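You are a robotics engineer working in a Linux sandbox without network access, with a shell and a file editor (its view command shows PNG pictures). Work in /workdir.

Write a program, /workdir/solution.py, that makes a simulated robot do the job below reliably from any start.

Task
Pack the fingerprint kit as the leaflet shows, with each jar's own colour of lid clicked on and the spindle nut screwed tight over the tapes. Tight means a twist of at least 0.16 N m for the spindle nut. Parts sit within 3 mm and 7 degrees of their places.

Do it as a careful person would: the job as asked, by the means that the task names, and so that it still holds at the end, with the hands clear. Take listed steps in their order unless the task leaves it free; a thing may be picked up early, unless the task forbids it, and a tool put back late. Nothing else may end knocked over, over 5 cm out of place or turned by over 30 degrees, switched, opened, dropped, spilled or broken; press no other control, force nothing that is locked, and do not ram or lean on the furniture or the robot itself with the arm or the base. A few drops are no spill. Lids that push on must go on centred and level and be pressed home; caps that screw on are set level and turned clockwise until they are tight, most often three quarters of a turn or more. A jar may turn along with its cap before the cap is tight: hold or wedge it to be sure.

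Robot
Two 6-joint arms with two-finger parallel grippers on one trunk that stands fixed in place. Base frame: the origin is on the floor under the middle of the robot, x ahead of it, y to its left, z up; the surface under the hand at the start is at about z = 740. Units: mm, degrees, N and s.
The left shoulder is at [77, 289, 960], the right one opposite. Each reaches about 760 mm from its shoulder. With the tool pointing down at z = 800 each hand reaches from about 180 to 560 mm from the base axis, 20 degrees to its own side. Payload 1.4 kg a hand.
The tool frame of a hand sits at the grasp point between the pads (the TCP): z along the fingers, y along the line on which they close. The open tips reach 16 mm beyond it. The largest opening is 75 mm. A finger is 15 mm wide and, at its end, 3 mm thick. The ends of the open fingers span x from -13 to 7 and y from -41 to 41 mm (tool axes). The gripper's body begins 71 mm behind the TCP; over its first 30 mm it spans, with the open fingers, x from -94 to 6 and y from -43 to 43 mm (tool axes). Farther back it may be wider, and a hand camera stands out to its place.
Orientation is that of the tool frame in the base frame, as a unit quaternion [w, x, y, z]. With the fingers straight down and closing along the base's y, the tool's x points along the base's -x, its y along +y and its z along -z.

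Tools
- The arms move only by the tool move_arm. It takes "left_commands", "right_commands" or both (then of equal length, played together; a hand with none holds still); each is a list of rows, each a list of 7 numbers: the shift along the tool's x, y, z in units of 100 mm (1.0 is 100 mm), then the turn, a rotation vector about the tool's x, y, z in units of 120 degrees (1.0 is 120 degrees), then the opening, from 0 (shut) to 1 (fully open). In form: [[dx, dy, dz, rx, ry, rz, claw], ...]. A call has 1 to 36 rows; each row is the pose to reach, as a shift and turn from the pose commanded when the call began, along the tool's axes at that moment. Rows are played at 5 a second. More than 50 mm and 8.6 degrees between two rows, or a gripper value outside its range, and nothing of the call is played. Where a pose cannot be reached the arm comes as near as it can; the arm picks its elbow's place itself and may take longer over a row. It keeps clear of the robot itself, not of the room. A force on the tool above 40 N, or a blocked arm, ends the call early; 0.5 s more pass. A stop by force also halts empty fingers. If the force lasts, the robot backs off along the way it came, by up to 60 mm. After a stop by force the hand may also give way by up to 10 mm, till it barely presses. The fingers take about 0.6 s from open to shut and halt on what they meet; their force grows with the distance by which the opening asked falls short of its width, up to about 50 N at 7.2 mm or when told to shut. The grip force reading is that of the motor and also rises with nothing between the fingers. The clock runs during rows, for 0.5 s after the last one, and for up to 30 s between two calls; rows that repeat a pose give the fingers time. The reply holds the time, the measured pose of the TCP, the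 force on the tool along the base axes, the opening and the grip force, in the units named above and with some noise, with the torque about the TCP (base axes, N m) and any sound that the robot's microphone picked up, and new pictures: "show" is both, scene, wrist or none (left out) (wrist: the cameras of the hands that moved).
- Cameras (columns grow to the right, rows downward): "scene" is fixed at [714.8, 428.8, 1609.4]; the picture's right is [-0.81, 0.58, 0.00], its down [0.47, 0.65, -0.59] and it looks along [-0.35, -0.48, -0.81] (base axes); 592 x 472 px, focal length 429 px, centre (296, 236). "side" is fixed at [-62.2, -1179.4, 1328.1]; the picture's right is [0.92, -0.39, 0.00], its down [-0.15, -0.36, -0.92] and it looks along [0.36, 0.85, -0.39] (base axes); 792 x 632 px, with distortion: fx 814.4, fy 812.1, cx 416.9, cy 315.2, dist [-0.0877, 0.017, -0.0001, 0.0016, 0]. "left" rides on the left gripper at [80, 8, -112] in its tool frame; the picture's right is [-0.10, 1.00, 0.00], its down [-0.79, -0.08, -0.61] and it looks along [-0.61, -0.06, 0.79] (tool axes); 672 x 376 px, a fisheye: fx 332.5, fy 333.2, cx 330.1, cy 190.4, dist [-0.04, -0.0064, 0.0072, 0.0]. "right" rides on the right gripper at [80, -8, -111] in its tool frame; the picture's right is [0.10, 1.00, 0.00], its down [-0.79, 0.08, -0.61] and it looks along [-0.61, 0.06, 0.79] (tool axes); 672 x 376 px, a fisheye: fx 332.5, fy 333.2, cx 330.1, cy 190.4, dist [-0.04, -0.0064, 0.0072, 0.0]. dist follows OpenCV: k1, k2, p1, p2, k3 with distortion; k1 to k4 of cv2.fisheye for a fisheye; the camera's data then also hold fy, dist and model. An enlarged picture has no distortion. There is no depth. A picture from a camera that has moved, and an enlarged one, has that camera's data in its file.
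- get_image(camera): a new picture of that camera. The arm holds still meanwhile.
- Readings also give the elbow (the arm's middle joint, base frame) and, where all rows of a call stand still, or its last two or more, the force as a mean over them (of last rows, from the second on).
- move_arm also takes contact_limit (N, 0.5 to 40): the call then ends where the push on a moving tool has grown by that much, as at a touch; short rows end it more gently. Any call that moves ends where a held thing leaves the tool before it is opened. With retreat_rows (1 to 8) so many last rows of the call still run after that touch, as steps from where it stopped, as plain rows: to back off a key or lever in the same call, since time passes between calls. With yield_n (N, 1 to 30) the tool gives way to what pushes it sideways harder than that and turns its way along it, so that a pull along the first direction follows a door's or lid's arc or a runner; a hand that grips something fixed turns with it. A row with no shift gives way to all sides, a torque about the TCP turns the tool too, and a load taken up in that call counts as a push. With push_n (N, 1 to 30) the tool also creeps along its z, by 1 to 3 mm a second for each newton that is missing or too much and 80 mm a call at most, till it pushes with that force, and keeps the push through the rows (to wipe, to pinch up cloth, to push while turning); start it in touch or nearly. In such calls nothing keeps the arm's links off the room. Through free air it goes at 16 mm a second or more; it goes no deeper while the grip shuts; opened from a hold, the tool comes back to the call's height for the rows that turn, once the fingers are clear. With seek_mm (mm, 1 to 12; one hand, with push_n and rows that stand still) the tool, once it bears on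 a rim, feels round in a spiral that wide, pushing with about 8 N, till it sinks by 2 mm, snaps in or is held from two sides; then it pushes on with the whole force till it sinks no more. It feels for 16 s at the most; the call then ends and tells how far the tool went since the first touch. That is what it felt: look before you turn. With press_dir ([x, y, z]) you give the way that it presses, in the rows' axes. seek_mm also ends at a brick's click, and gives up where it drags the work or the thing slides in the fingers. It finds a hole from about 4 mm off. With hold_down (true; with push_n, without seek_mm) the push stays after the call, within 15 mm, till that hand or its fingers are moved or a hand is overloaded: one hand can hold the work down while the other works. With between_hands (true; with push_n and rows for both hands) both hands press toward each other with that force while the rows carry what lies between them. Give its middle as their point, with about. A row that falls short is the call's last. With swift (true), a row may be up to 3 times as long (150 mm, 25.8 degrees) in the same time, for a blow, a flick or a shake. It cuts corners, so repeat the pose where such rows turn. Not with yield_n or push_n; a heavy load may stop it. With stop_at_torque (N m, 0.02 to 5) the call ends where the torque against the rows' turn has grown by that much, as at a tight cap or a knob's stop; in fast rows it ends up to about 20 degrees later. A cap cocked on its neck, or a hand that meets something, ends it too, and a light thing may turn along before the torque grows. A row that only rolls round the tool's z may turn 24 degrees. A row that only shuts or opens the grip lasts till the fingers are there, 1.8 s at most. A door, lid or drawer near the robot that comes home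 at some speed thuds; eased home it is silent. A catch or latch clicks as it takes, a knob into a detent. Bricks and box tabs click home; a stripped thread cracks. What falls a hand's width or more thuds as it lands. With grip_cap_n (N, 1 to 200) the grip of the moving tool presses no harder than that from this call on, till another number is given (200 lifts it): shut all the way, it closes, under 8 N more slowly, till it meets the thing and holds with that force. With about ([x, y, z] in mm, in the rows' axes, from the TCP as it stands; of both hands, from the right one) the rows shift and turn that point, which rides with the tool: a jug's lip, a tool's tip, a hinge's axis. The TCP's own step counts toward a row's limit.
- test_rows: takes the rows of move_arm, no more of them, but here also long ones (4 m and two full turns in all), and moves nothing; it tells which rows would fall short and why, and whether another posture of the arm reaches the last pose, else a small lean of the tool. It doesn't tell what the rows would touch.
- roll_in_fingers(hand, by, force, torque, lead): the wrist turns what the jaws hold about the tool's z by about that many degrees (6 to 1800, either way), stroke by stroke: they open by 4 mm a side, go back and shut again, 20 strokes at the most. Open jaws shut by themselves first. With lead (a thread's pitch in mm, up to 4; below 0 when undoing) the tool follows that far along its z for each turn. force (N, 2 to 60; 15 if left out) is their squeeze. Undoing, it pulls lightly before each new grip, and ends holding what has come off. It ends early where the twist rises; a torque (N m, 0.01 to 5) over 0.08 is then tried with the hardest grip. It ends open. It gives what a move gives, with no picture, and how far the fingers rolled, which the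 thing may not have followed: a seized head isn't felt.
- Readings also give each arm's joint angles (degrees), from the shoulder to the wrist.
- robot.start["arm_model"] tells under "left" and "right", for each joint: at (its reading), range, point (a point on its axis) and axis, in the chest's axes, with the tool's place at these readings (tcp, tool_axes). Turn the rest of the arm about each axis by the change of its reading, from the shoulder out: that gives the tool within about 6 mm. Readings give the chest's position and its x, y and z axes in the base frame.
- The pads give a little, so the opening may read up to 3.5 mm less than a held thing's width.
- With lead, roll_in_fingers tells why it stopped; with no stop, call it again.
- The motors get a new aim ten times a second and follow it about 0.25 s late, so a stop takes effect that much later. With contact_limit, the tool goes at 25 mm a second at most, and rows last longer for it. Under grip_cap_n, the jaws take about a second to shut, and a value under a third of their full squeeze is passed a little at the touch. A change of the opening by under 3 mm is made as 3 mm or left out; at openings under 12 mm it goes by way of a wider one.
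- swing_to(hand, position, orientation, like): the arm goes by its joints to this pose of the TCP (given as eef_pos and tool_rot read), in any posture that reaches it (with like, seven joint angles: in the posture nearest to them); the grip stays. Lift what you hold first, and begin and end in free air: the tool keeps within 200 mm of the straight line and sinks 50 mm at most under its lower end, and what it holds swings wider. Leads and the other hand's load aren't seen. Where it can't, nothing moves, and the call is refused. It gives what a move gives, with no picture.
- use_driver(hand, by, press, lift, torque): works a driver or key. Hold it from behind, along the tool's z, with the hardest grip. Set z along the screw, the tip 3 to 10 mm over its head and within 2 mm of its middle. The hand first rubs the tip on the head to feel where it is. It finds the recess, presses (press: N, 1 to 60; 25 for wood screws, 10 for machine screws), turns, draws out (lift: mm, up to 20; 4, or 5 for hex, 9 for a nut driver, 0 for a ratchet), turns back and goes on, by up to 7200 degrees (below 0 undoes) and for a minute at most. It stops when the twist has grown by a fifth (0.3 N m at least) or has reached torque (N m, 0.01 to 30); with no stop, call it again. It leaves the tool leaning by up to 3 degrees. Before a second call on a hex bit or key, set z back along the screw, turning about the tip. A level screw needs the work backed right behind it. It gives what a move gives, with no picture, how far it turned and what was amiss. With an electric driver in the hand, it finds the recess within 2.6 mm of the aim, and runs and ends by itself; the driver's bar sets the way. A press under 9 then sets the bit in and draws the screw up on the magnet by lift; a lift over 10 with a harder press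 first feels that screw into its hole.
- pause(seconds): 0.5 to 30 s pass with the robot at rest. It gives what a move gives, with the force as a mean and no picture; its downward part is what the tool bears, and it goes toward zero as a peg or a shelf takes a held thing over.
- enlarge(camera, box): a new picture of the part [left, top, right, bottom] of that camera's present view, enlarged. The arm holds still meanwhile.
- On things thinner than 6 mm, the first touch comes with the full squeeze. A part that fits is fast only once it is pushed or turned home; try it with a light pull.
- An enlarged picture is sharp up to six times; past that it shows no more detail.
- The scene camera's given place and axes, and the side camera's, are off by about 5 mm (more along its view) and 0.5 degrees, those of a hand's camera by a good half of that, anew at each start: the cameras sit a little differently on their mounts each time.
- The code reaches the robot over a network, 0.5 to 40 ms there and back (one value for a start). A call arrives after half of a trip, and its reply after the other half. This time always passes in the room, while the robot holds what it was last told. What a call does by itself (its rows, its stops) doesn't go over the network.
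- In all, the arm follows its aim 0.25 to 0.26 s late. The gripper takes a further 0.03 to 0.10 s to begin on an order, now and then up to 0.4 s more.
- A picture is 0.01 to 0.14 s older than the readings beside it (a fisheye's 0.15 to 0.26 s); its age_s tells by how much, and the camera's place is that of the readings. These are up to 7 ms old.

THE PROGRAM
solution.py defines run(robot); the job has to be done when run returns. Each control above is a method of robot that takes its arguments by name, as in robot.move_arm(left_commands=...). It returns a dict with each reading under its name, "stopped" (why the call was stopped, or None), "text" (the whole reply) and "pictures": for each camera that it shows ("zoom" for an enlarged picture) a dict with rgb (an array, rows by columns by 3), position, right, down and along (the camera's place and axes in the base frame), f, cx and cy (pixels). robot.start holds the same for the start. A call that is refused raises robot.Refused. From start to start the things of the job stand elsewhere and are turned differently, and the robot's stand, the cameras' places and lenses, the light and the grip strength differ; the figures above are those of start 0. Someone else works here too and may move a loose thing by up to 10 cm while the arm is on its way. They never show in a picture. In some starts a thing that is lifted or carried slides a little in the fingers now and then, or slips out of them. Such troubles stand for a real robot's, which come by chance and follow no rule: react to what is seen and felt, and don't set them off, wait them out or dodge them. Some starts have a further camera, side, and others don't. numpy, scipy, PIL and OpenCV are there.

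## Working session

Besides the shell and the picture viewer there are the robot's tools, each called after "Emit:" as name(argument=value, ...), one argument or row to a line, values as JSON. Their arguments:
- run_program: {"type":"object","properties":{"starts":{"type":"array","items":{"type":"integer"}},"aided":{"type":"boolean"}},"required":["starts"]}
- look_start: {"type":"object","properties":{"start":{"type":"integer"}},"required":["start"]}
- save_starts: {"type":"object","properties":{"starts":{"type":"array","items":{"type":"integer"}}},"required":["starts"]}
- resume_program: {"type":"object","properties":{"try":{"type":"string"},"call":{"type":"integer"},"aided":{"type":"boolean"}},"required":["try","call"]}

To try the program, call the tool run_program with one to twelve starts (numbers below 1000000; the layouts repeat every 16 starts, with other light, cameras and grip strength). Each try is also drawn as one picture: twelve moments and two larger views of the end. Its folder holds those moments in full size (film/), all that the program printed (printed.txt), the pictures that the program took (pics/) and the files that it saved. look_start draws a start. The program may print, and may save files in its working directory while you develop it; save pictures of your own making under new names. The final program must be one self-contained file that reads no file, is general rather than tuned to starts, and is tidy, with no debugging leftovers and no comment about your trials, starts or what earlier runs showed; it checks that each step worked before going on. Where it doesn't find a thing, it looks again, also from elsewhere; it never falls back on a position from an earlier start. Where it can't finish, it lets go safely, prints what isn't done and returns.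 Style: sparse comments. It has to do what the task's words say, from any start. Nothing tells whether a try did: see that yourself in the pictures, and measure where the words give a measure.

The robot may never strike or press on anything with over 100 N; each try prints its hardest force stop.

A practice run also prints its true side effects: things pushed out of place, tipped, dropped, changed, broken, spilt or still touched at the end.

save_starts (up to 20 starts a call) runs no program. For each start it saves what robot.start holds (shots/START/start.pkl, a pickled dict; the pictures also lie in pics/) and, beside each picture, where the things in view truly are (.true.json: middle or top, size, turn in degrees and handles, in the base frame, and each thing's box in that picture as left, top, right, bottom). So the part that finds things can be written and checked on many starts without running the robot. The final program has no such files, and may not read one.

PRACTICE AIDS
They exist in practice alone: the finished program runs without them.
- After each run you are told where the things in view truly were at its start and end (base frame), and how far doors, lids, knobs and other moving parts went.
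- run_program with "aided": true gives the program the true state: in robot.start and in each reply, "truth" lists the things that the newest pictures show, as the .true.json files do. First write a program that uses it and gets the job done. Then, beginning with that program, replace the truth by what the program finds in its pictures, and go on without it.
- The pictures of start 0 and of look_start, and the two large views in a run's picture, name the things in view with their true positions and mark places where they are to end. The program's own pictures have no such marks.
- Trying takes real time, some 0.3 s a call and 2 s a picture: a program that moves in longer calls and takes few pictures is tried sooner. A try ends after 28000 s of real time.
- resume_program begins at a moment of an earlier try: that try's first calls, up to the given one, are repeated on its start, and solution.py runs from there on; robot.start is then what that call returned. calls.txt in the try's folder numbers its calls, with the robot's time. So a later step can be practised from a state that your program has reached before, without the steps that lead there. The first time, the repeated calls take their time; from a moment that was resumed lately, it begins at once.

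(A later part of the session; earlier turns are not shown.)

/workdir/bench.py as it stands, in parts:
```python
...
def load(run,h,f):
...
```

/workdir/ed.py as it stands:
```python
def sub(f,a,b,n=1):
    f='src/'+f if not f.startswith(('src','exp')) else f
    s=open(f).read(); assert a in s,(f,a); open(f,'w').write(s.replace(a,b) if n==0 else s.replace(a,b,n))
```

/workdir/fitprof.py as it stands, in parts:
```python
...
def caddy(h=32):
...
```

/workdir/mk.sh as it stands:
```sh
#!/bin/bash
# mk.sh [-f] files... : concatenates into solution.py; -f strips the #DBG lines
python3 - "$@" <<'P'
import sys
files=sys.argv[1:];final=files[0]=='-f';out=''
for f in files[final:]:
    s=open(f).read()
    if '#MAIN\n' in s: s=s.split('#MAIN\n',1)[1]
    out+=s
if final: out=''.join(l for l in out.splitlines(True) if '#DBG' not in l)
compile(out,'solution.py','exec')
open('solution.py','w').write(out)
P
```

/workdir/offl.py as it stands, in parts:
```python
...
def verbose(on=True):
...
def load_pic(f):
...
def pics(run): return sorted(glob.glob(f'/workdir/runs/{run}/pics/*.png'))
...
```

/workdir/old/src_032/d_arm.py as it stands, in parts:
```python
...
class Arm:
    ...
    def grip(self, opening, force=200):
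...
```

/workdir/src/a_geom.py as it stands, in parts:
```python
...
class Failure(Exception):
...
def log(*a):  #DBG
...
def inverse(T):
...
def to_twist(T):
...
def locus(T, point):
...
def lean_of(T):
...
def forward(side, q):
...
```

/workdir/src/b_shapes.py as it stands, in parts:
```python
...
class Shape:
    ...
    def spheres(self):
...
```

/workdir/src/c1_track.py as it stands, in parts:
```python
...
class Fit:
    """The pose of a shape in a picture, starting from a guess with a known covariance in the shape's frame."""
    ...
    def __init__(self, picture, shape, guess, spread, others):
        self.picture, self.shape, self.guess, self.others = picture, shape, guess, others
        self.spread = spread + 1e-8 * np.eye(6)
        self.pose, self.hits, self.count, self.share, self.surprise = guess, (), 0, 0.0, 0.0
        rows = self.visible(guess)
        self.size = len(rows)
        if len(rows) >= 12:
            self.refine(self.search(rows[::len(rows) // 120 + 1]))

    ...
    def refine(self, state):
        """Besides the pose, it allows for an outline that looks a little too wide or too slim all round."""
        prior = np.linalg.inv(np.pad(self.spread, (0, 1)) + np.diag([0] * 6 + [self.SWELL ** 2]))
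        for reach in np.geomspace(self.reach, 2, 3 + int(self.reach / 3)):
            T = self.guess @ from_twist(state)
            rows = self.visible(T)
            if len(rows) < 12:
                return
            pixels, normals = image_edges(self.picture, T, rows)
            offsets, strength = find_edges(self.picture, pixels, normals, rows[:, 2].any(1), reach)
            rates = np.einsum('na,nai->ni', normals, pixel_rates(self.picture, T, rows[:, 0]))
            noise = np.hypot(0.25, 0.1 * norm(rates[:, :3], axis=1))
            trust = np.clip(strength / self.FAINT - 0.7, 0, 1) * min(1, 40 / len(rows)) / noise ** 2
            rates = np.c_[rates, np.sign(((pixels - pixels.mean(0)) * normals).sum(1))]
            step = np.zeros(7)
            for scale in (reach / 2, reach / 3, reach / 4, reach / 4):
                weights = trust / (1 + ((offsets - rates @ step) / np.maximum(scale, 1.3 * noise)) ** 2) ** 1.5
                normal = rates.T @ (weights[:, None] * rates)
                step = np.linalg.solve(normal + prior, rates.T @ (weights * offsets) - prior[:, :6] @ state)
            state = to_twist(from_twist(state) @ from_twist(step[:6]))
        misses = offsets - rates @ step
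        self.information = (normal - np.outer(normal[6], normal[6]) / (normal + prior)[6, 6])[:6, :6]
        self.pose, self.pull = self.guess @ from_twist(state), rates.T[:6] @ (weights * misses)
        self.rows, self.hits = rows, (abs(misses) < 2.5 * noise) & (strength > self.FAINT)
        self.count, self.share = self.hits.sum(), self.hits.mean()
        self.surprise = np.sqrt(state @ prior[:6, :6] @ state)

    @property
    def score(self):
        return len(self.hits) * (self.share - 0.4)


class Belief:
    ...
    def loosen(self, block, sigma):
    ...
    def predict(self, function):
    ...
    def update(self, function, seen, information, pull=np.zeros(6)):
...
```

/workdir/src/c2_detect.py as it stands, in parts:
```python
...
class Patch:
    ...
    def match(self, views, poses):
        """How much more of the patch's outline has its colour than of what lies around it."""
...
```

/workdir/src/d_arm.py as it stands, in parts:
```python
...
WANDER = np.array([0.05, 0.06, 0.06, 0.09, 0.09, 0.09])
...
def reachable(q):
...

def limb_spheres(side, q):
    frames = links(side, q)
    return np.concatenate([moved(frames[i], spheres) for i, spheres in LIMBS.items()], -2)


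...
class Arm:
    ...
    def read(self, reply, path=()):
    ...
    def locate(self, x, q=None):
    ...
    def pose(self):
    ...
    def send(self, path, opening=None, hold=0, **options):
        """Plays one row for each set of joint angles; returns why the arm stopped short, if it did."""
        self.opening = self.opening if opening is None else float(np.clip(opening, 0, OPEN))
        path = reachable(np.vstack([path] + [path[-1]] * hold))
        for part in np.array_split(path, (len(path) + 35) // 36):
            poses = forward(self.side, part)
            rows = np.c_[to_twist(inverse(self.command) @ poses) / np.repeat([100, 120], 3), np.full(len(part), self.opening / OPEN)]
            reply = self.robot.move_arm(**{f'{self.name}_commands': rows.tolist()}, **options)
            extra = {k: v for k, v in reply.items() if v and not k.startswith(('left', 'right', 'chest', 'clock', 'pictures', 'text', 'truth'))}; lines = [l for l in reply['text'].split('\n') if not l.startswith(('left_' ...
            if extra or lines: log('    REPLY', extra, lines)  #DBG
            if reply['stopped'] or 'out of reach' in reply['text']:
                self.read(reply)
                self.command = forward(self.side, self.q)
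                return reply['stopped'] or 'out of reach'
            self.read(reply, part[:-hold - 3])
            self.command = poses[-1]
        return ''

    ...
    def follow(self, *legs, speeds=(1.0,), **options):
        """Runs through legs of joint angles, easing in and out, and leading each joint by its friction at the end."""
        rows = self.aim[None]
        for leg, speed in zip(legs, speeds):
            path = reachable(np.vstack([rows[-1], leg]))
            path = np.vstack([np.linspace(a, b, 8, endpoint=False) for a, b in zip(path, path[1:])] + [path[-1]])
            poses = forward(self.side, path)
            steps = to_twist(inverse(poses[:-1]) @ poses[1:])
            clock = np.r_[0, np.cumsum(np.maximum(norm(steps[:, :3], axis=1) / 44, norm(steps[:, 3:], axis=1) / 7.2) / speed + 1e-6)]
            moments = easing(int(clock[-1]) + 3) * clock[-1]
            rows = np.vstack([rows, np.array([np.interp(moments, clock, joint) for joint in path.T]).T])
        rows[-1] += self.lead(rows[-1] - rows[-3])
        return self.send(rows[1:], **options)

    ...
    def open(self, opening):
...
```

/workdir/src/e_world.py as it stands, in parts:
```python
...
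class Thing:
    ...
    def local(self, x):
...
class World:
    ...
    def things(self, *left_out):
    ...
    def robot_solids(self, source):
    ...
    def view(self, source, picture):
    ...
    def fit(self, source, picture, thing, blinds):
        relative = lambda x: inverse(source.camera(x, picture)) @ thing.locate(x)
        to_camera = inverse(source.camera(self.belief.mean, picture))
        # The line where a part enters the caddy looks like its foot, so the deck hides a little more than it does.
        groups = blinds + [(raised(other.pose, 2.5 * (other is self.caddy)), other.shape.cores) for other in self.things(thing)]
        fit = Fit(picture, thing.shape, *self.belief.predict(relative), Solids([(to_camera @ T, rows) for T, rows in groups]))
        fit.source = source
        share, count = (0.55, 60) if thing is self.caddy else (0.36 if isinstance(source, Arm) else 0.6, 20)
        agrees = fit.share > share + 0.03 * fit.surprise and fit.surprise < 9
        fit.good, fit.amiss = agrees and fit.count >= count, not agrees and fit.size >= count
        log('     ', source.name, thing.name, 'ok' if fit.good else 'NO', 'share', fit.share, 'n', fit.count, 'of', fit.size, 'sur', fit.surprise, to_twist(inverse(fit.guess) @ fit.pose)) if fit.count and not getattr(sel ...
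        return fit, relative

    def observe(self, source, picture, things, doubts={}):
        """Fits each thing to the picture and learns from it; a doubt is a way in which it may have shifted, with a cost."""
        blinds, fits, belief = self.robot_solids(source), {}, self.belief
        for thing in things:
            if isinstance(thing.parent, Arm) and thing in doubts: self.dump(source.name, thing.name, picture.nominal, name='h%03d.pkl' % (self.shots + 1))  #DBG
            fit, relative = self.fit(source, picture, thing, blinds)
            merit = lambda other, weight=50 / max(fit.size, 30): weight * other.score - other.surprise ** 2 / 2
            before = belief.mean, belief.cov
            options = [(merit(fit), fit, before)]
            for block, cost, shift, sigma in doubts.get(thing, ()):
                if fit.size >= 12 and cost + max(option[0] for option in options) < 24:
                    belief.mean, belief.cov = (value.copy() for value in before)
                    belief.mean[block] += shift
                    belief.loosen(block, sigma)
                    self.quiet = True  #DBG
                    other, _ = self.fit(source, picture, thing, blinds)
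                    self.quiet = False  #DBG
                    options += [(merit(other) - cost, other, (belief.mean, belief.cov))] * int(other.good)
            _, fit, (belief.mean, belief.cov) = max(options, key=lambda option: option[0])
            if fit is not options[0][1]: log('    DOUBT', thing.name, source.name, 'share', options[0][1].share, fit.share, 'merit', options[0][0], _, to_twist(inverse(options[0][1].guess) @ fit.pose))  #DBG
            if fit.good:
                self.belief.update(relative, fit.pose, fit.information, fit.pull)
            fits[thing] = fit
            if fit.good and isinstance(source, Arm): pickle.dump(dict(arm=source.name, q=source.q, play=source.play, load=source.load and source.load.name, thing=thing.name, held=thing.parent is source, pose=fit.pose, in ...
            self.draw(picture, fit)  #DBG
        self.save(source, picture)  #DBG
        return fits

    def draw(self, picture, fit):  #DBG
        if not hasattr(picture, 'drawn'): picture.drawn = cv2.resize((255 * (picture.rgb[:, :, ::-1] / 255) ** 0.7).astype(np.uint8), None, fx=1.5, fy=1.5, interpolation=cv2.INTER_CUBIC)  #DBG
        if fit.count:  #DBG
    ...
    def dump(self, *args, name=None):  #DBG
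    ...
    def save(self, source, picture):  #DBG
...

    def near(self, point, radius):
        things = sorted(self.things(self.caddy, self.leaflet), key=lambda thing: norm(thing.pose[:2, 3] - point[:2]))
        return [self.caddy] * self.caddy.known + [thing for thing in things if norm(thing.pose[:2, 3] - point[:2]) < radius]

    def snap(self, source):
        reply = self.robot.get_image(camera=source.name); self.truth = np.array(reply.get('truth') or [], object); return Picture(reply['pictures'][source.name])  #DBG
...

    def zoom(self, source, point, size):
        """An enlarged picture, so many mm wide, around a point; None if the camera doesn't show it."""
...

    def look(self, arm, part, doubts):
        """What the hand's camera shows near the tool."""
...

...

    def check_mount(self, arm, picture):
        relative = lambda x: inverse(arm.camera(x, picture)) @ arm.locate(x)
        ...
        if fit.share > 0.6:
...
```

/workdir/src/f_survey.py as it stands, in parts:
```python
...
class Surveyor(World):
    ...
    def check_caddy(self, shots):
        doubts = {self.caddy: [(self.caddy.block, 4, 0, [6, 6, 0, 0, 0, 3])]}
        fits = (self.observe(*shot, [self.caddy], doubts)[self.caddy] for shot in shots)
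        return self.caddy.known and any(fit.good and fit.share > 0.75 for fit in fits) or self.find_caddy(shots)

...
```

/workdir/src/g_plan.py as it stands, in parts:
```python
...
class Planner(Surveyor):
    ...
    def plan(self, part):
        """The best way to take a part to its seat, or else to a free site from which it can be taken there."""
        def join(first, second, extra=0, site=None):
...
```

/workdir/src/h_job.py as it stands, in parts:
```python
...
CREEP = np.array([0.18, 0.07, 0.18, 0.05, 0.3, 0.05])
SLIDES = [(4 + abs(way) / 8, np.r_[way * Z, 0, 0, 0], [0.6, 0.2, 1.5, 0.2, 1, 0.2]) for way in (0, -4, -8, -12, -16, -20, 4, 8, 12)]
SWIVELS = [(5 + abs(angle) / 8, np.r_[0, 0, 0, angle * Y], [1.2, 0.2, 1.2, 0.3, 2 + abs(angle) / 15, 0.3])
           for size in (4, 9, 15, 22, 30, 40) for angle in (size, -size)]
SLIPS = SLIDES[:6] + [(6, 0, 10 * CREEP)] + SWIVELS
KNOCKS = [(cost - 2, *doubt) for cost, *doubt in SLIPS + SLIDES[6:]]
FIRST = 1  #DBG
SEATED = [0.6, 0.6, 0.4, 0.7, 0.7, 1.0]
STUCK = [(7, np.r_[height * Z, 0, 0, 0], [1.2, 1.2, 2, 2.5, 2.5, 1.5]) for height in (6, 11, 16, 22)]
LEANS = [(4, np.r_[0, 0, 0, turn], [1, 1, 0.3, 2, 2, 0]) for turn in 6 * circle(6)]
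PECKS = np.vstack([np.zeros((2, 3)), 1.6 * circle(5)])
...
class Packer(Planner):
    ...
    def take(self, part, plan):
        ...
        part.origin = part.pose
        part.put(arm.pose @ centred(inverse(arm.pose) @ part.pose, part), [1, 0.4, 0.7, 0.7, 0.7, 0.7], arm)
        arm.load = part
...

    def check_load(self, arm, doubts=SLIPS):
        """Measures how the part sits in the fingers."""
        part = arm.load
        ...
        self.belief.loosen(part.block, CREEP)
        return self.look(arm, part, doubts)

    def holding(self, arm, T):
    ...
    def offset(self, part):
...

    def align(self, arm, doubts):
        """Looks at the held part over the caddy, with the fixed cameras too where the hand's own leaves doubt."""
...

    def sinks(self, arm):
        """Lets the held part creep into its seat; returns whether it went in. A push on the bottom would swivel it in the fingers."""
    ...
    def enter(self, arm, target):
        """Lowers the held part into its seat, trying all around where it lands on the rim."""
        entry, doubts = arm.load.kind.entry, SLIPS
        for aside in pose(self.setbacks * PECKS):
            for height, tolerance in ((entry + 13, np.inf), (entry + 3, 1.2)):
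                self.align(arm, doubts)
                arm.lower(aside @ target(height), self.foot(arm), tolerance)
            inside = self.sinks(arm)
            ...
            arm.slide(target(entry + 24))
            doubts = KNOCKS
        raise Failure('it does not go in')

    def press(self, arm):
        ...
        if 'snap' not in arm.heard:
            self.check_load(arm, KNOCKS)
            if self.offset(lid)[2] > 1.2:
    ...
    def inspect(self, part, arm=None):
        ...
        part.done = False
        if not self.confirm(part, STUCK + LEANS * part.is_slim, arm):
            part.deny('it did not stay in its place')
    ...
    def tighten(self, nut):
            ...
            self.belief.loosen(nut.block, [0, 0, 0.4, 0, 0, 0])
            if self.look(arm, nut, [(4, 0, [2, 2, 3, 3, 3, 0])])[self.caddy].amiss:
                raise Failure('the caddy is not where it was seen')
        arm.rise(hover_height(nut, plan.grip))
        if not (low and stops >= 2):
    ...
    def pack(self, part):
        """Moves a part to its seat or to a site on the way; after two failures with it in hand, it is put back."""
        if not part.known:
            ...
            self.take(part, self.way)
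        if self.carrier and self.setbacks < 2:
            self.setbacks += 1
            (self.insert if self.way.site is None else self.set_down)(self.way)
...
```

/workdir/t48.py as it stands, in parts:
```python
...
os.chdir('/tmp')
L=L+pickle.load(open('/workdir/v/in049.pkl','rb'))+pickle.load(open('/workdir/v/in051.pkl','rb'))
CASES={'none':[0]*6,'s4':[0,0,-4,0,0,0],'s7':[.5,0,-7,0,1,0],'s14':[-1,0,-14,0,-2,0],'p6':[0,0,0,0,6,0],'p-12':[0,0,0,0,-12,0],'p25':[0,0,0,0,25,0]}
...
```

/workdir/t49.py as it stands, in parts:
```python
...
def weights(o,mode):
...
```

```bash
cd /workdir && python3 - <<'E'
from ed import sub
import re
sub('c1_track.py',"""        self.pose, self.hits, self.count, self.share, self.surprise = guess, (), 0, 0.0, 0.0
""","""        self.pose, self.count, self.share, self.surprise, self.length, self.score = guess, 0, 0.0, 0.0, 0.0, 0.0
""")
sub('c1_track.py',"""        self.rows, self.hits = rows, (abs(misses) < 2.5 * noise) & (strength > self.FAINT)
        self.count, self.share = self.hits.sum(), self.hits.mean()
        self.surprise = np.sqrt(state @ prior[:6, :6] @ state)

    @property
    def score(self):
        return len(self.hits) * (self.share - 0.4)
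""","""        hits, gaps = (abs(misses) < 2.5 * noise) & (strength > self.FAINT), pixels[:, None] - pixels
        self.rows, self.hits = rows, hits  #DBG
        lengths = 1 / np.exp(-(gaps ** 2).sum(-1) / 144 - (gaps * normals).sum(-1) ** 2 / 2.25).sum(1)  # each line counts once
        self.count, self.share, self.length, self.score = hits.sum(), hits.mean(), lengths.sum(), lengths @ (hits - 0.4)
        self.surprise = np.sqrt(state @ prior[:6, :6] @ state)

    def merit(self, rival):
        return min(rival.size, 30) / 0.6 * self.score / max(self.length, rival.length, 1e-6) - self.surprise ** 2 / 2
""")
s=open('src/e_world.py').read()
a=s.index("    def observe(self, source");b=s.index("    def draw(self")
s=s[:a]+'''    def weigh(self, shots, thing, doubts=()):
        """Fits a thing to pictures and learns from them. A doubt is a way in which it may have shifted, with a cost."""
        belief, options = self.belief, []
        before, blinds = (belief.mean, belief.cov), [self.robot_solids(source) for source, _ in shots]
        for block, cost, shift, sigma in [(thing.block, 0, 0, np.zeros(6)), *doubts]:
            if options and cost + max(option[0] for option in options) >= 24 * sum(fit.size >= 12 for fit in options[0][1]):
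                continue
            belief.mean, belief.cov = (value.copy() for value in before)
            belief.mean[block] += shift
            belief.loosen(block, sigma)
            fits = []
            self.quiet = bool(options)  #DBG
            for shot, solids in zip(shots, blinds):
                fit, relative = self.fit(*shot, thing, solids)
                fit.shifted = bool(options)
                fits.append(fit)
                if fit.good:
                    belief.update(relative, fit.pose, fit.information, fit.pull)
            if not options or any(fit.good for fit in fits):
                merit = sum(map(Fit.merit, fits, options[0][1] if options else fits))
                options.append((merit - cost, fits, (belief.mean, belief.cov)))
        self.quiet = False  #DBG
        _, fits, (belief.mean, belief.cov) = max(options, key=lambda option: option[0])
        if fits[0].shifted: log('    DOUBT', thing.name, '+'.join(f.source.name for f in fits), 'share', np.array([f.share for f in options[0][1]]), np.array([f.share for f in fits]), 'merit', options[0][0], _, to_twist(inverse(options[0][1][0].guess) @ fits[0].pose))  #DBG
        for fit in fits: self.draw(fit.picture, fit)  #DBG
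        return fits

    def observe(self, source, picture, things):
        for thing in things:
            self.weigh([(source, picture)], thing)
        if not getattr(self, 'hush', 0): self.save(source, picture)  #DBG

'''+s[b:]
a=s.index("    def near(self");b=s.index("    def snap(self")
s=s[:a]+s[b:]
a=s.index("    def look(self");b=s.index("    def check_mount")
s=s[:a]+'''    def examine(self, part, doubts, arm=None, thorough=False):
        """Measures a part with a hand's camera and, unless that plainly shows it unmoved, with the fixed ones too.

        Returns the fits of the part and those of the caddy."""
        doubts, shots, decks = [(part.block, *doubt) for doubt in doubts], [], []
        neighbours = [thing for thing in self.things(part, self.caddy, self.leaflet) if norm((thing.pose - part.pose)[:2, 3]) < 130]
        for source in [arm] * bool(arm) + self.cameras:
            picture = self.snap(arm) if source is arm else self.zoom(source, locus(part.pose, 25 * Z), 220)
            if picture:
                shots.append((source, picture))
                decks += self.weigh(shots[-1:], self.caddy, [(arm.wander, 4, 0, 5 * WANDER)] if source is arm else ())
                self.hush = True  #DBG
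                self.observe(source, picture, neighbours)
                self.hush = False  #DBG
            if source is arm and part.parent is arm: self.dump(source.name, part.name, picture.nominal, name='h%03d.pkl' % (self.shots + 1))  #DBG
            if source is arm and not thorough:
                before = self.belief.mean, self.belief.cov
                fits = self.weigh(shots, part, doubts)
                if fits[0].plain and not fits[0].shifted:
                    self.save(*shots[0])  #DBG
                    return fits, decks
                self.belief.mean, self.belief.cov = before
        fits = self.weigh(shots, part, doubts); [self.save(*shot) for shot in shots]; return fits, decks  #DBG
        return self.weigh(shots, part, doubts), decks

    def confirm(self, part, doubts, arm=None):
        """Measures a part anew; false if edges and colour speak against its being there."""
        fits = [fit for fit in self.examine(part, doubts, arm)[0] if fit.size >= 20]
        if not fits or any(fit.plain for fit in fits):
            return True
        colour = part.patch.match([self.view(fit.source, fit.picture) for fit in fits], part.pose[None])[0]
        log('  colour', colour, 'share', [round(float(fit.share), 2) for fit in fits], [fit.size for fit in fits])  #DBG
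        return max(fit.share + 0.1 * fit.good for fit in fits) + max(colour, 0) / 2 > 0.55

'''+s[b:]
open('src/e_world.py','w').write(s)
sub('e_world.py',"""        fit.good, fit.amiss = agrees and fit.count >= count, not agrees and fit.size >= count
""","""        fit.good, fit.amiss = agrees and fit.count >= count, not agrees and fit.size >= count
        fit.plain = fit.good and fit.share > 0.5
""")
sub('f_survey.py',"""        doubts = {self.caddy: [(self.caddy.block, 4, 0, [6, 6, 0, 0, 0, 3])]}
        fits = (self.observe(*shot, [self.caddy], doubts)[self.caddy] for shot in shots)
""","""        fits = (self.weigh([shot], self.caddy, [(self.caddy.block, 4, 0, [6, 6, 0, 0, 0, 3])])[0] for shot in shots)
""")
sub('h_job.py',"""    def check_load(self, arm, doubts=SLIPS):
""","""    def check_load(self, arm, knocked=False):
""")
sub('h_job.py',"""        return self.look(arm, part, doubts)
""","""        doubts = [(2, -self.belief.mean[part.block], GRIPPED), *(KNOCKS if knocked else SLIPS)]
        return self.examine(part, doubts, arm, thorough=knocked)

    def holds_well(self, plan):
        part = plan.arm.load
        slid = -(plan.grasp @ part.local(self.belief.mean))[2, 3]
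        return 2 * part.middle[2] - plan.grip.tips - slid > 8
""")
sub('h_job.py',"[1, 0.4, 0.7, 0.7, 0.7, 0.7], arm)","GRIPPED, arm)")
sub('h_job.py',"FIRST = 1  #DBG\n","GRIPPED = [1, 0.4, 0.7, 0.7, 0.7, 0.7]\n")
s=open('src/h_job.py').read()
a=s.index("    def align(self");b=s.index("    def sinks(self")
s=s[:a]+'''    def check_decks(self, fits):
        if any(fit.amiss for fit in fits) and not any(fit.size >= 20 and fit.share > 0.58 for fit in fits):
            raise Failure('the caddy is not where it was seen')

    def align(self, arm, knocked):
        """Looks at the held part over the caddy, with the fixed cameras too where the hand's own leaves doubt."""
        part = arm.load
        fits, decks = self.check_load(arm, knocked)
        if not fits[0].good: log('  NOT SEEN in hand')  #DBG
        spread = np.diag(self.belief.predict(lambda x: inverse(self.caddy.locate(x)) @ part.locate(x))[1])
        log('  align', self.offset(part), lean_of(part.pose), '+-', np.sqrt(spread), 'force', arm.force, 'cams', len(fits))  #DBG
        if len(self.truth): log('  truth', [(t['name'], t['centre'], t['tilt']) for t in self.truth if 'caddy' in t['name'] or norm(np.array(t['centre'])[:2] - part.pose[:2, 3]) < 15], 'believed', locus(part.pose, part.shape.spheres[:, 2].max() / 2 * Z), self.caddy.pose[:3, 3])  #DBG
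        if len(fits) == 1 and (spread[:2].sum() > 0.25 or not decks[0].good):
            decks += self.examine(part, [])[1]
            log('  watched', self.offset(part), lean_of(part.pose))  #DBG
        self.check_decks(decks)

'''+s[b:]
open('src/h_job.py','w').write(s)
sub('h_job.py',"""        entry, doubts = arm.load.kind.entry, SLIPS
        for aside in pose(self.setbacks * PECKS):
            for height, tolerance in ((entry + 13, np.inf), (entry + 3, 1.2)):
                self.align(arm, doubts)
""","""        entry = arm.load.kind.entry
        for peck, aside in enumerate(pose(self.setbacks * PECKS)):
            for height, tolerance, knocked in ((entry + 13, np.inf, peck > 0), (entry + 3, 1.2, False)):
                self.align(arm, knocked)
""")
sub('h_job.py',"            doubts = KNOCKS\n","")
sub('h_job.py',"self.check_load(arm, KNOCKS)","self.check_load(arm, knocked=True)")
sub('h_job.py',"STUCK + LEANS * part.is_slim, arm)","STUCK * bool(arm) + LEANS * part.is_slim, arm)")
sub('h_job.py',"""            if self.look(arm, nut, [(4, 0, [2, 2, 3, 3, 3, 0])])[self.caddy].amiss:
                raise Failure('the caddy is not where it was seen')
""","""            self.check_decks(self.examine(nut, [(4, 0, [2, 2, 3, 3, 3, 0])], arm)[1])
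""")
sub('h_job.py',"""        if self.carrier and self.setbacks < 2:
""","""        if self.carrier and self.setbacks < 2 and self.holds_well(self.way):
""")
sub('h_job.py','''"""Moves a part to its seat or to a site on the way; after two failures with it in hand, it is put back."""''','''"""Moves a part to its seat or to a site on the way; after two failures, or if it hangs by its edge, it is put back."""''')
sub('d_arm.py',"""def limb_spheres(""","""def strides(side, path):
    \"\"\"How many rows each step of a path takes at full pace.\"\"\"
    poses = forward(side, path)
    steps = to_twist(inverse(poses[:-1]) @ poses[1:])
    return np.maximum(norm(steps[:, :3], axis=1) / 44, norm(steps[:, 3:], axis=1) / 7.2)


def limb_spheres(""")
sub('d_arm.py',"""        path = reachable(np.vstack([path] + [path[-1]] * hold))
""","""        path = reachable(np.vstack([self.aim, path] + [path[-1]] * hold))
        path = np.vstack([np.linspace(a, b, int(rows / 1.11) + 2)[1:] for a, b, rows in zip(path, path[1:], strides(self.side, path))])
""")
sub('d_arm.py',"""            poses = forward(self.side, path)
            steps = to_twist(inverse(poses[:-1]) @ poses[1:])
            clock = np.r_[0, np.cumsum(np.maximum(norm(steps[:, :3], axis=1) / 44, norm(steps[:, 3:], axis=1) / 7.2) / speed + 1e-6)]
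""","""            clock = np.r_[0, np.cumsum(strides(self.side, path) / speed + 1e-6)]
""")
E
grep -n "arm.picture\|\.picture\b" src/*.py | grep -v DBG | cut -c1-170; grep -n "self.look\|self.watch\|self.near" src/*.py
```

```text
src/c1_track.py:68:        self.picture, self.shape, self.guess, self.others = picture, shape, guess, others
src/c1_track.py:79:        keep = self.picture.holds(self.picture.project(points)) & (points[:, 2] > 20)
src/c1_track.py:83:        rates = pixel_rates(self.picture, self.guess, rows[:, 0])
src/c1_track.py:93:            edges = image_edges(self.picture, self.guess @ from_twist(draw), rows)
src/c1_track.py:94:            shift, score = best_shift(self.picture, *edges, rows[:, 2].any(1), shift_spread)
src/c1_track.py:98:            state = state + gain @ (target - image_edges(self.picture, self.guess @ from_twist(state), rows)[0]).mean(0)
src/c1_track.py:110:            pixels, normals = image_edges(self.picture, T, rows)
src/c1_track.py:111:            offsets, strength = find_edges(self.picture, pixels, normals, rows[:, 2].any(1), reach)
src/c1_track.py:112:            rates = np.einsum('na,nai->ni', normals, pixel_rates(self.picture, T, rows[:, 0]))
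src/c2_detect.py:21:        self.picture, self.eye, self.to_camera = picture, place[:3, 3], inverse(place)
src/c2_detect.py:34:                    hull = cv2.convexHull(self.picture.project(corners[corners[:, 2] > 0]).round().astype(np.int32))
src/c2_detect.py:38:        pixels = self.picture.project(apply(self.to_camera, grid(range(200, 800, 6), range(-500, 550, 6), [TABLE])))
src/c2_detect.py:39:        found = sample(shades, np.vstack([pixels[self.picture.holds(pixels)], self.picture.centre]))
src/c2_detect.py:48:        u, v = np.moveaxis(np.clip(self.picture.project(local).round(), 0, self.picture.size - 1).astype(int), -1, 0)
src/c2_detect.py:50:        return names, (names != HIDDEN) * np.minimum(1, self.picture.focal[0] / norm(local, axis=-1)) ** 2
src/d_arm.py:67:        self.picture = Picture(robot.start['pictures'][name])
src/d_arm.py:68:        self.eye = inverse(self.command) @ self.picture.nominal
src/e_world.py:92:        self.name, self.picture = name, picture
src/e_world.py:198:        place = source.camera(self.belief.mean, source.picture)
src/e_world.py:200:        centre = source.picture.project(local)[0]
src/e_world.py:201:        if local[0, 2] < 20 or not source.picture.holds(centre):
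src/e_world.py:203:        half = np.minimum(max(size * source.picture.focal[0] / norm(local), source.picture.size[0] / 6), source.picture.size) / 2
src/e_world.py:204:        centre = np.clip(centre, half, source.picture.size - half)
src/e_world.py:238:        colour = part.patch.match([self.view(fit.source, fit.picture) for fit in fits], part.pose[None])[0]
src/g_plan.py:81:                in_view = arm.picture.holds(arm.picture.project(apply(inverse(grasps(grip) @ arm.eye), -10 * Z[None])[..., 0, :]))
```

```bash
cd /workdir && python3 - <<'E'
from ed import sub
sub('h_job.py',"""        return 2 * part.middle[2] - plan.grip.tips - slid > 8
""","""        return slid < 0.6 * (2 * part.middle[2] - plan.grip.tips)
""")
E
cat > t50.py <<'E'
from bench import *
L=pickle.load(open('/workdir/v/in051.pkl','rb'))
verbose()
for run,h in (('051_start152','h049.pkl'),('051_start152','h050.pkl'),('051_start155','h104.pkl'),('051_start155','h109.pkl'),('051_start155','h114.pkl')):
    f=next(x[2] for x in L if x[:2]==(run,h));w,arm,part,pic=load(run,h,f);P=pics(run);i=P.index(f)
    z=[p for p in P[i+1:i+3] if 'zoom' in p];print(run,h,z)
    w.snap=lambda s:pic;w.zoom=lambda *a:load_pic(z.pop(0)) if z else None
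    fits,decks=w.check_load(arm,knocked=h=='h109.pkl');print([(f.source.name,round(f.share,2),f.shifted) for f in fits],w.belief.mean[part.block])
E
python3 t50.py 2>&1 | grep -v "^      " | cut -c1-200
```

```text
051_start152 h049.pkl []
[('left', np.float64(0.5), False)] [ 0.65  0.04  0.26  0.08 -0.01  0.  ]
051_start152 h050.pkl []
[('left', np.float64(0.71), False)] [  2.39  -0.23   0.08  -1.44 -12.98  -0.17]
051_start155 h104.pkl []
    DOUBT spindle nut right share [0.6] [0.79] merit 1.86 7.15 [  2.43   0.76   0.93   5.67 -12.47   0.09]
    DOUBT spindle nut right share [0.6] [0.79] merit 1.86 7.15 [  2.43   0.76   0.93   5.67 -12.47   0.09]
[('right', np.float64(0.79), True)] [ -0.21  -0.19   1.     0.58 -14.11   0.04]
051_start155 h109.pkl ['/workdir/runs/051_start155/pics/399_zoom.png', '/workdir/runs/051_start155/pics/400_zoom.png']
    DOUBT spindle nut right+scene+side share [0.68 0.   0.46] [0.72 0.   0.95] merit 4.03 24.56 [-3.4  -1.38 -2.39 -6.45 12.87 -0.1 ]
[('right', np.float64(0.72), True), ('scene', np.float64(0.0), True), ('side', np.float64(0.95), True)] [-0.5   0.04  0.49 -0.72 -1.18  0.02]
051_start155 h114.pkl []
    DOUBT spindle nut right share [0.64] [0.79] merit 4.44 8.12 [  2.65   1.03   0.85   6.2  -13.79   0.01]
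    DOUBT spindle nut right share [0.64] [0.79] merit 4.44 8.12 [  2.65   1.03   0.85   6.2  -13.79   0.01]
[('right', np.float64(0.79), True)] [  0.03  -0.14   1.43  -0.38 -16.07   0.3 ]
```

```bash
cd /workdir && python3 - <<'E'
from t49 import *
np.set_printoptions(precision=2,suppress=True)
for case,kind,run_,h,kk,pitch,opts in rows:
    if case=='none' and (run_=='051_start155' and kind=='nut' or run_=='050_start139' and h=='h141.pkl'):
        print(run_,h,kk,pitch)
        for o in sorted(opts,key=lambda o:-(o['n']==0)-o['hits'].mean())[:3]:
            w=weights(o,'len');print('  ',o['n'],o['size'],'sur %.1f'%o['sur'],'share %.2f'%o['hits'].mean(),'L %.1f'%w.sum(),'wshare %.2f'%(w@o['hits']/w.sum()),'inner miss %.2f'%(w@(o['inner']&~o['hits'])/w.sum()),'faint miss %.2f'%(w@((o['strength']<.05)&~o['hits'])/w.sum()),o['e'])
E
```

```text
050_start139 h141.pkl 1 -44.2064449895281
   0 50 sur 2.0 share 0.71 L 17.4 wshare 0.64 inner miss 0.03 faint miss 0.05 [0. 0. 0.]
   13 32 sur 1.0 share 1.00 L 13.9 wshare 1.00 inner miss 0.00 faint miss 0.00 [2.7  1.05 0.07]
   11 28 sur 1.1 share 0.96 L 13.9 wshare 0.95 inner miss 0.00 faint miss 0.00 [ 1.63  0.58 -0.47]
051_start155 h102.pkl 0 -65.16293853041414
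   0 48 sur 1.3 share 0.75 L 16.1 wshare 0.69 inner miss 0.09 faint miss 0.08 [0. 0. 0.]
   7 48 sur 1.2 share 0.84 L 16.6 wshare 0.78 inner miss 0.09 faint miss 0.06 [-0.09 -0.03  0.38]
   13 32 sur 1.7 share 0.82 L 13.4 wshare 0.81 inner miss 0.00 faint miss 0.05 [2.53 0.48 1.97]
051_start155 h103.pkl 1 -49.61084973996856
   0 48 sur 1.7 share 0.59 L 16.3 wshare 0.44 inner miss 0.18 faint miss 0.16 [0. 0. 0.]
   1 48 sur 2.4 share 0.79 L 13.3 wshare 0.77 inner miss 0.00 faint miss 0.03 [-0.61 -0.48  0.47]
   9 27 sur 1.7 share 0.79 L 13.3 wshare 0.77 inner miss 0.00 faint miss 0.03 [0.45 0.   0.29]
051_start155 h104.pkl 2 -53.524384450778626
   0 49 sur 1.4 share 0.63 L 16.2 wshare 0.49 inner miss 0.16 faint miss 0.10 [0. 0. 0.]
   13 35 sur 1.6 share 0.77 L 15.5 wshare 0.70 inner miss 0.08 faint miss 0.08 [2.94 1.21 2.03]
   11 28 sur 1.2 share 0.75 L 13.3 wshare 0.72 inner miss 0.00 faint miss 0.05 [1.49 0.45 0.7 ]
```

```bash
cd /workdir && python3 - <<'E'
import t49
from t49 import *
w0=t49.weights
for f in (1,0.5,0.25):
    t49.weights=lambda o,mode:w0(o,mode)*(np.where(o['inner'],f,1) if 'px' in o else 1)
    print(f)
    for add in((-2,-2),(0,4)): run('len','max',1,add)
def count_norm(o,mode):
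    w=w0(o,mode);return w/max(w.sum(),1e-9)*o['size'] if len(w) else w
t49.weights=count_norm
print('length share, count normalised')
for nb in('max','base'):
  for add in((-2,-2),(0,0),(0,4)): run('len',nb,1,add)
E
```

```text
1
('len', 'max', 1, (-2, -2), 0.4) none 9/0/626 s4 9/0/189 s7 7/0/184 s14 25/0/176 p6 14/0/178 p-12 22/0/185 p25 13/1/179 | bad undoubted 10 doubts in none 43
('len', 'max', 1, (0, 4), 0.4) none 5/0/626 s4 15/0/189 s7 9/0/184 s14 26/0/176 p6 27/0/178 p-12 27/1/185 p25 17/1/179 | bad undoubted 35 doubts in none 14
0.5
('len', 'max', 1, (-2, -2), 0.4) none 9/0/626 s4 9/0/189 s7 5/0/184 s14 26/0/176 p6 15/0/178 p-12 22/0/185 p25 14/0/179 | bad undoubted 9 doubts in none 49
('len', 'max', 1, (0, 4), 0.4) none 5/0/626 s4 12/0/189 s7 8/0/184 s14 27/0/176 p6 29/0/178 p-12 29/0/185 p25 18/2/179 | bad undoubted 34 doubts in none 14
0.25
('len', 'max', 1, (-2, -2), 0.4) none 10/0/626 s4 9/0/189 s7 6/0/184 s14 28/0/176 p6 19/0/178 p-12 23/0/185 p25 14/0/179 | bad undoubted 12 doubts in none 54
('len', 'max', 1, (0, 4), 0.4) none 5/0/626 s4 12/0/189 s7 8/0/184 s14 28/0/176 p6 33/1/178 p-12 31/0/185 p25 19/2/179 | bad undoubted 36 doubts in none 17
length share, count normalised
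('len', 'max', 1, (-2, -2), 0.4) none 9/0/626 s4 11/0/189 s7 6/0/184 s14 23/0/176 p6 11/0/178 p-12 22/0/185 p25 16/1/179 | bad undoubted 9 doubts in none 45
('len', 'max', 1, (0, 0), 0.4) none 5/0/626 s4 17/0/189 s7 8/0/184 s14 23/0/176 p6 12/0/178 p-12 22/0/185 p25 17/1/179 | bad undoubted 21 doubts in none 17
('len', 'max', 1, (0, 4), 0.4) none 4/0/626 s4 16/0/189 s7 8/0/184 s14 23/0/176 p6 26/0/178 p-12 24/1/185 p25 22/1/179 | bad undoubted 30 doubts in none 16
('len', 'base', 1, (-2, -2), 0.4) none 16/0/626 s4 10/0/189 s7 8/0/184 s14 19/0/176 p6 15/0/178 p-12 23/0/185 p25 16/0/179 | bad undoubted 5 doubts in none 57
('len', 'base', 1, (0, 0), 0.4) none 9/0/626 s4 15/0/189 s7 8/0/184 s14 19/0/176 p6 14/0/178 p-12 23/0/185 p25 16/0/179 | bad undoubted 12 doubts in none 25
('len', 'base', 1, (0, 4), 0.4) none 6/0/626 s4 14/0/189 s7 7/0/184 s14 19/0/176 p6 27/0/178 p-12 26/1/185 p25 18/0/179 | bad undoubted 22 doubts in none 20
```

```bash
cd /workdir && sed -n 5,20p src/h_job.py && grep -n "def examine\|def weigh\|def holds_well\|def strides\|def merit" src/*.py
```

```text
# ---------------------------------------------------------------- the job

CREEP = np.array([0.18, 0.07, 0.18, 0.05, 0.3, 0.05])
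SLIDES = [(4 + abs(way) / 8, np.r_[way * Z, 0, 0, 0], [0.6, 0.2, 1.5, 0.2, 1, 0.2]) for way in (0, -4, -8, -12, -16, -20, 4, 8, 12)]
SWIVELS = [(5 + abs(angle) / 8, np.r_[0, 0, 0, angle * Y], [1.2, 0.2, 1.2, 0.3, 2 + abs(angle) / 15, 0.3])
           for size in (4, 9, 15, 22, 30, 40) for angle in (size, -size)]
SLIPS = SLIDES[:6] + [(6, 0, 10 * CREEP)] + SWIVELS
KNOCKS = [(cost - 2, *doubt) for cost, *doubt in SLIPS + SLIDES[6:]]
GRIPPED = [1, 0.4, 0.7, 0.7, 0.7, 0.7]
SEATED = [0.6, 0.6, 0.4, 0.7, 0.7, 1.0]
STUCK = [(7, np.r_[height * Z, 0, 0, 0], [1.2, 1.2, 2, 2.5, 2.5, 1.5]) for height in (6, 11, 16, 22)]
LEANS = [(4, np.r_[0, 0, 0, turn], [1, 1, 0.3, 2, 2, 0]) for turn in 6 * circle(6)]
PECKS = np.vstack([np.zeros((2, 3)), 1.6 * circle(5)])
TIGHT = 0.24


src/c1_track.py:131:    def merit(self, rival):
src/d_arm.py:35:def strides(side, path):
src/e_world.py:137:    def weigh(self, shots, thing, doubts=()):
src/e_world.py:208:    def examine(self, part, doubts, arm=None, thorough=False):
src/h_job.py:78:    def holds_well(self, plan):
```

```bash
cd /workdir && python3 - <<'E'
from ed import sub
sub('h_job.py',"""SWIVELS = [(5 + abs(angle) / 8,""","""SWIVELS = [(4 + abs(angle) / 8,""")
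sub('h_job.py',"""SLIPS = SLIDES[:6] + [(6, 0, 10 * CREEP)] + SWIVELS
KNOCKS = [(cost - 2, *doubt) for cost, *doubt in SLIPS + SLIDES[6:]]
""","""SLIPS = SLIDES[:6] + [(6, 0, 10 * CREEP)] + [(cost + 3, *doubt) for cost, *doubt in SWIVELS]
KNOCKS = [(cost - 2, *doubt) for cost, *doubt in SLIDES] + [(4, 0, 10 * CREEP)] + SWIVELS
""")
E
./mk.sh src/[a-h]*.py && cp -r src old/src_052
```

```text
(no output)
```

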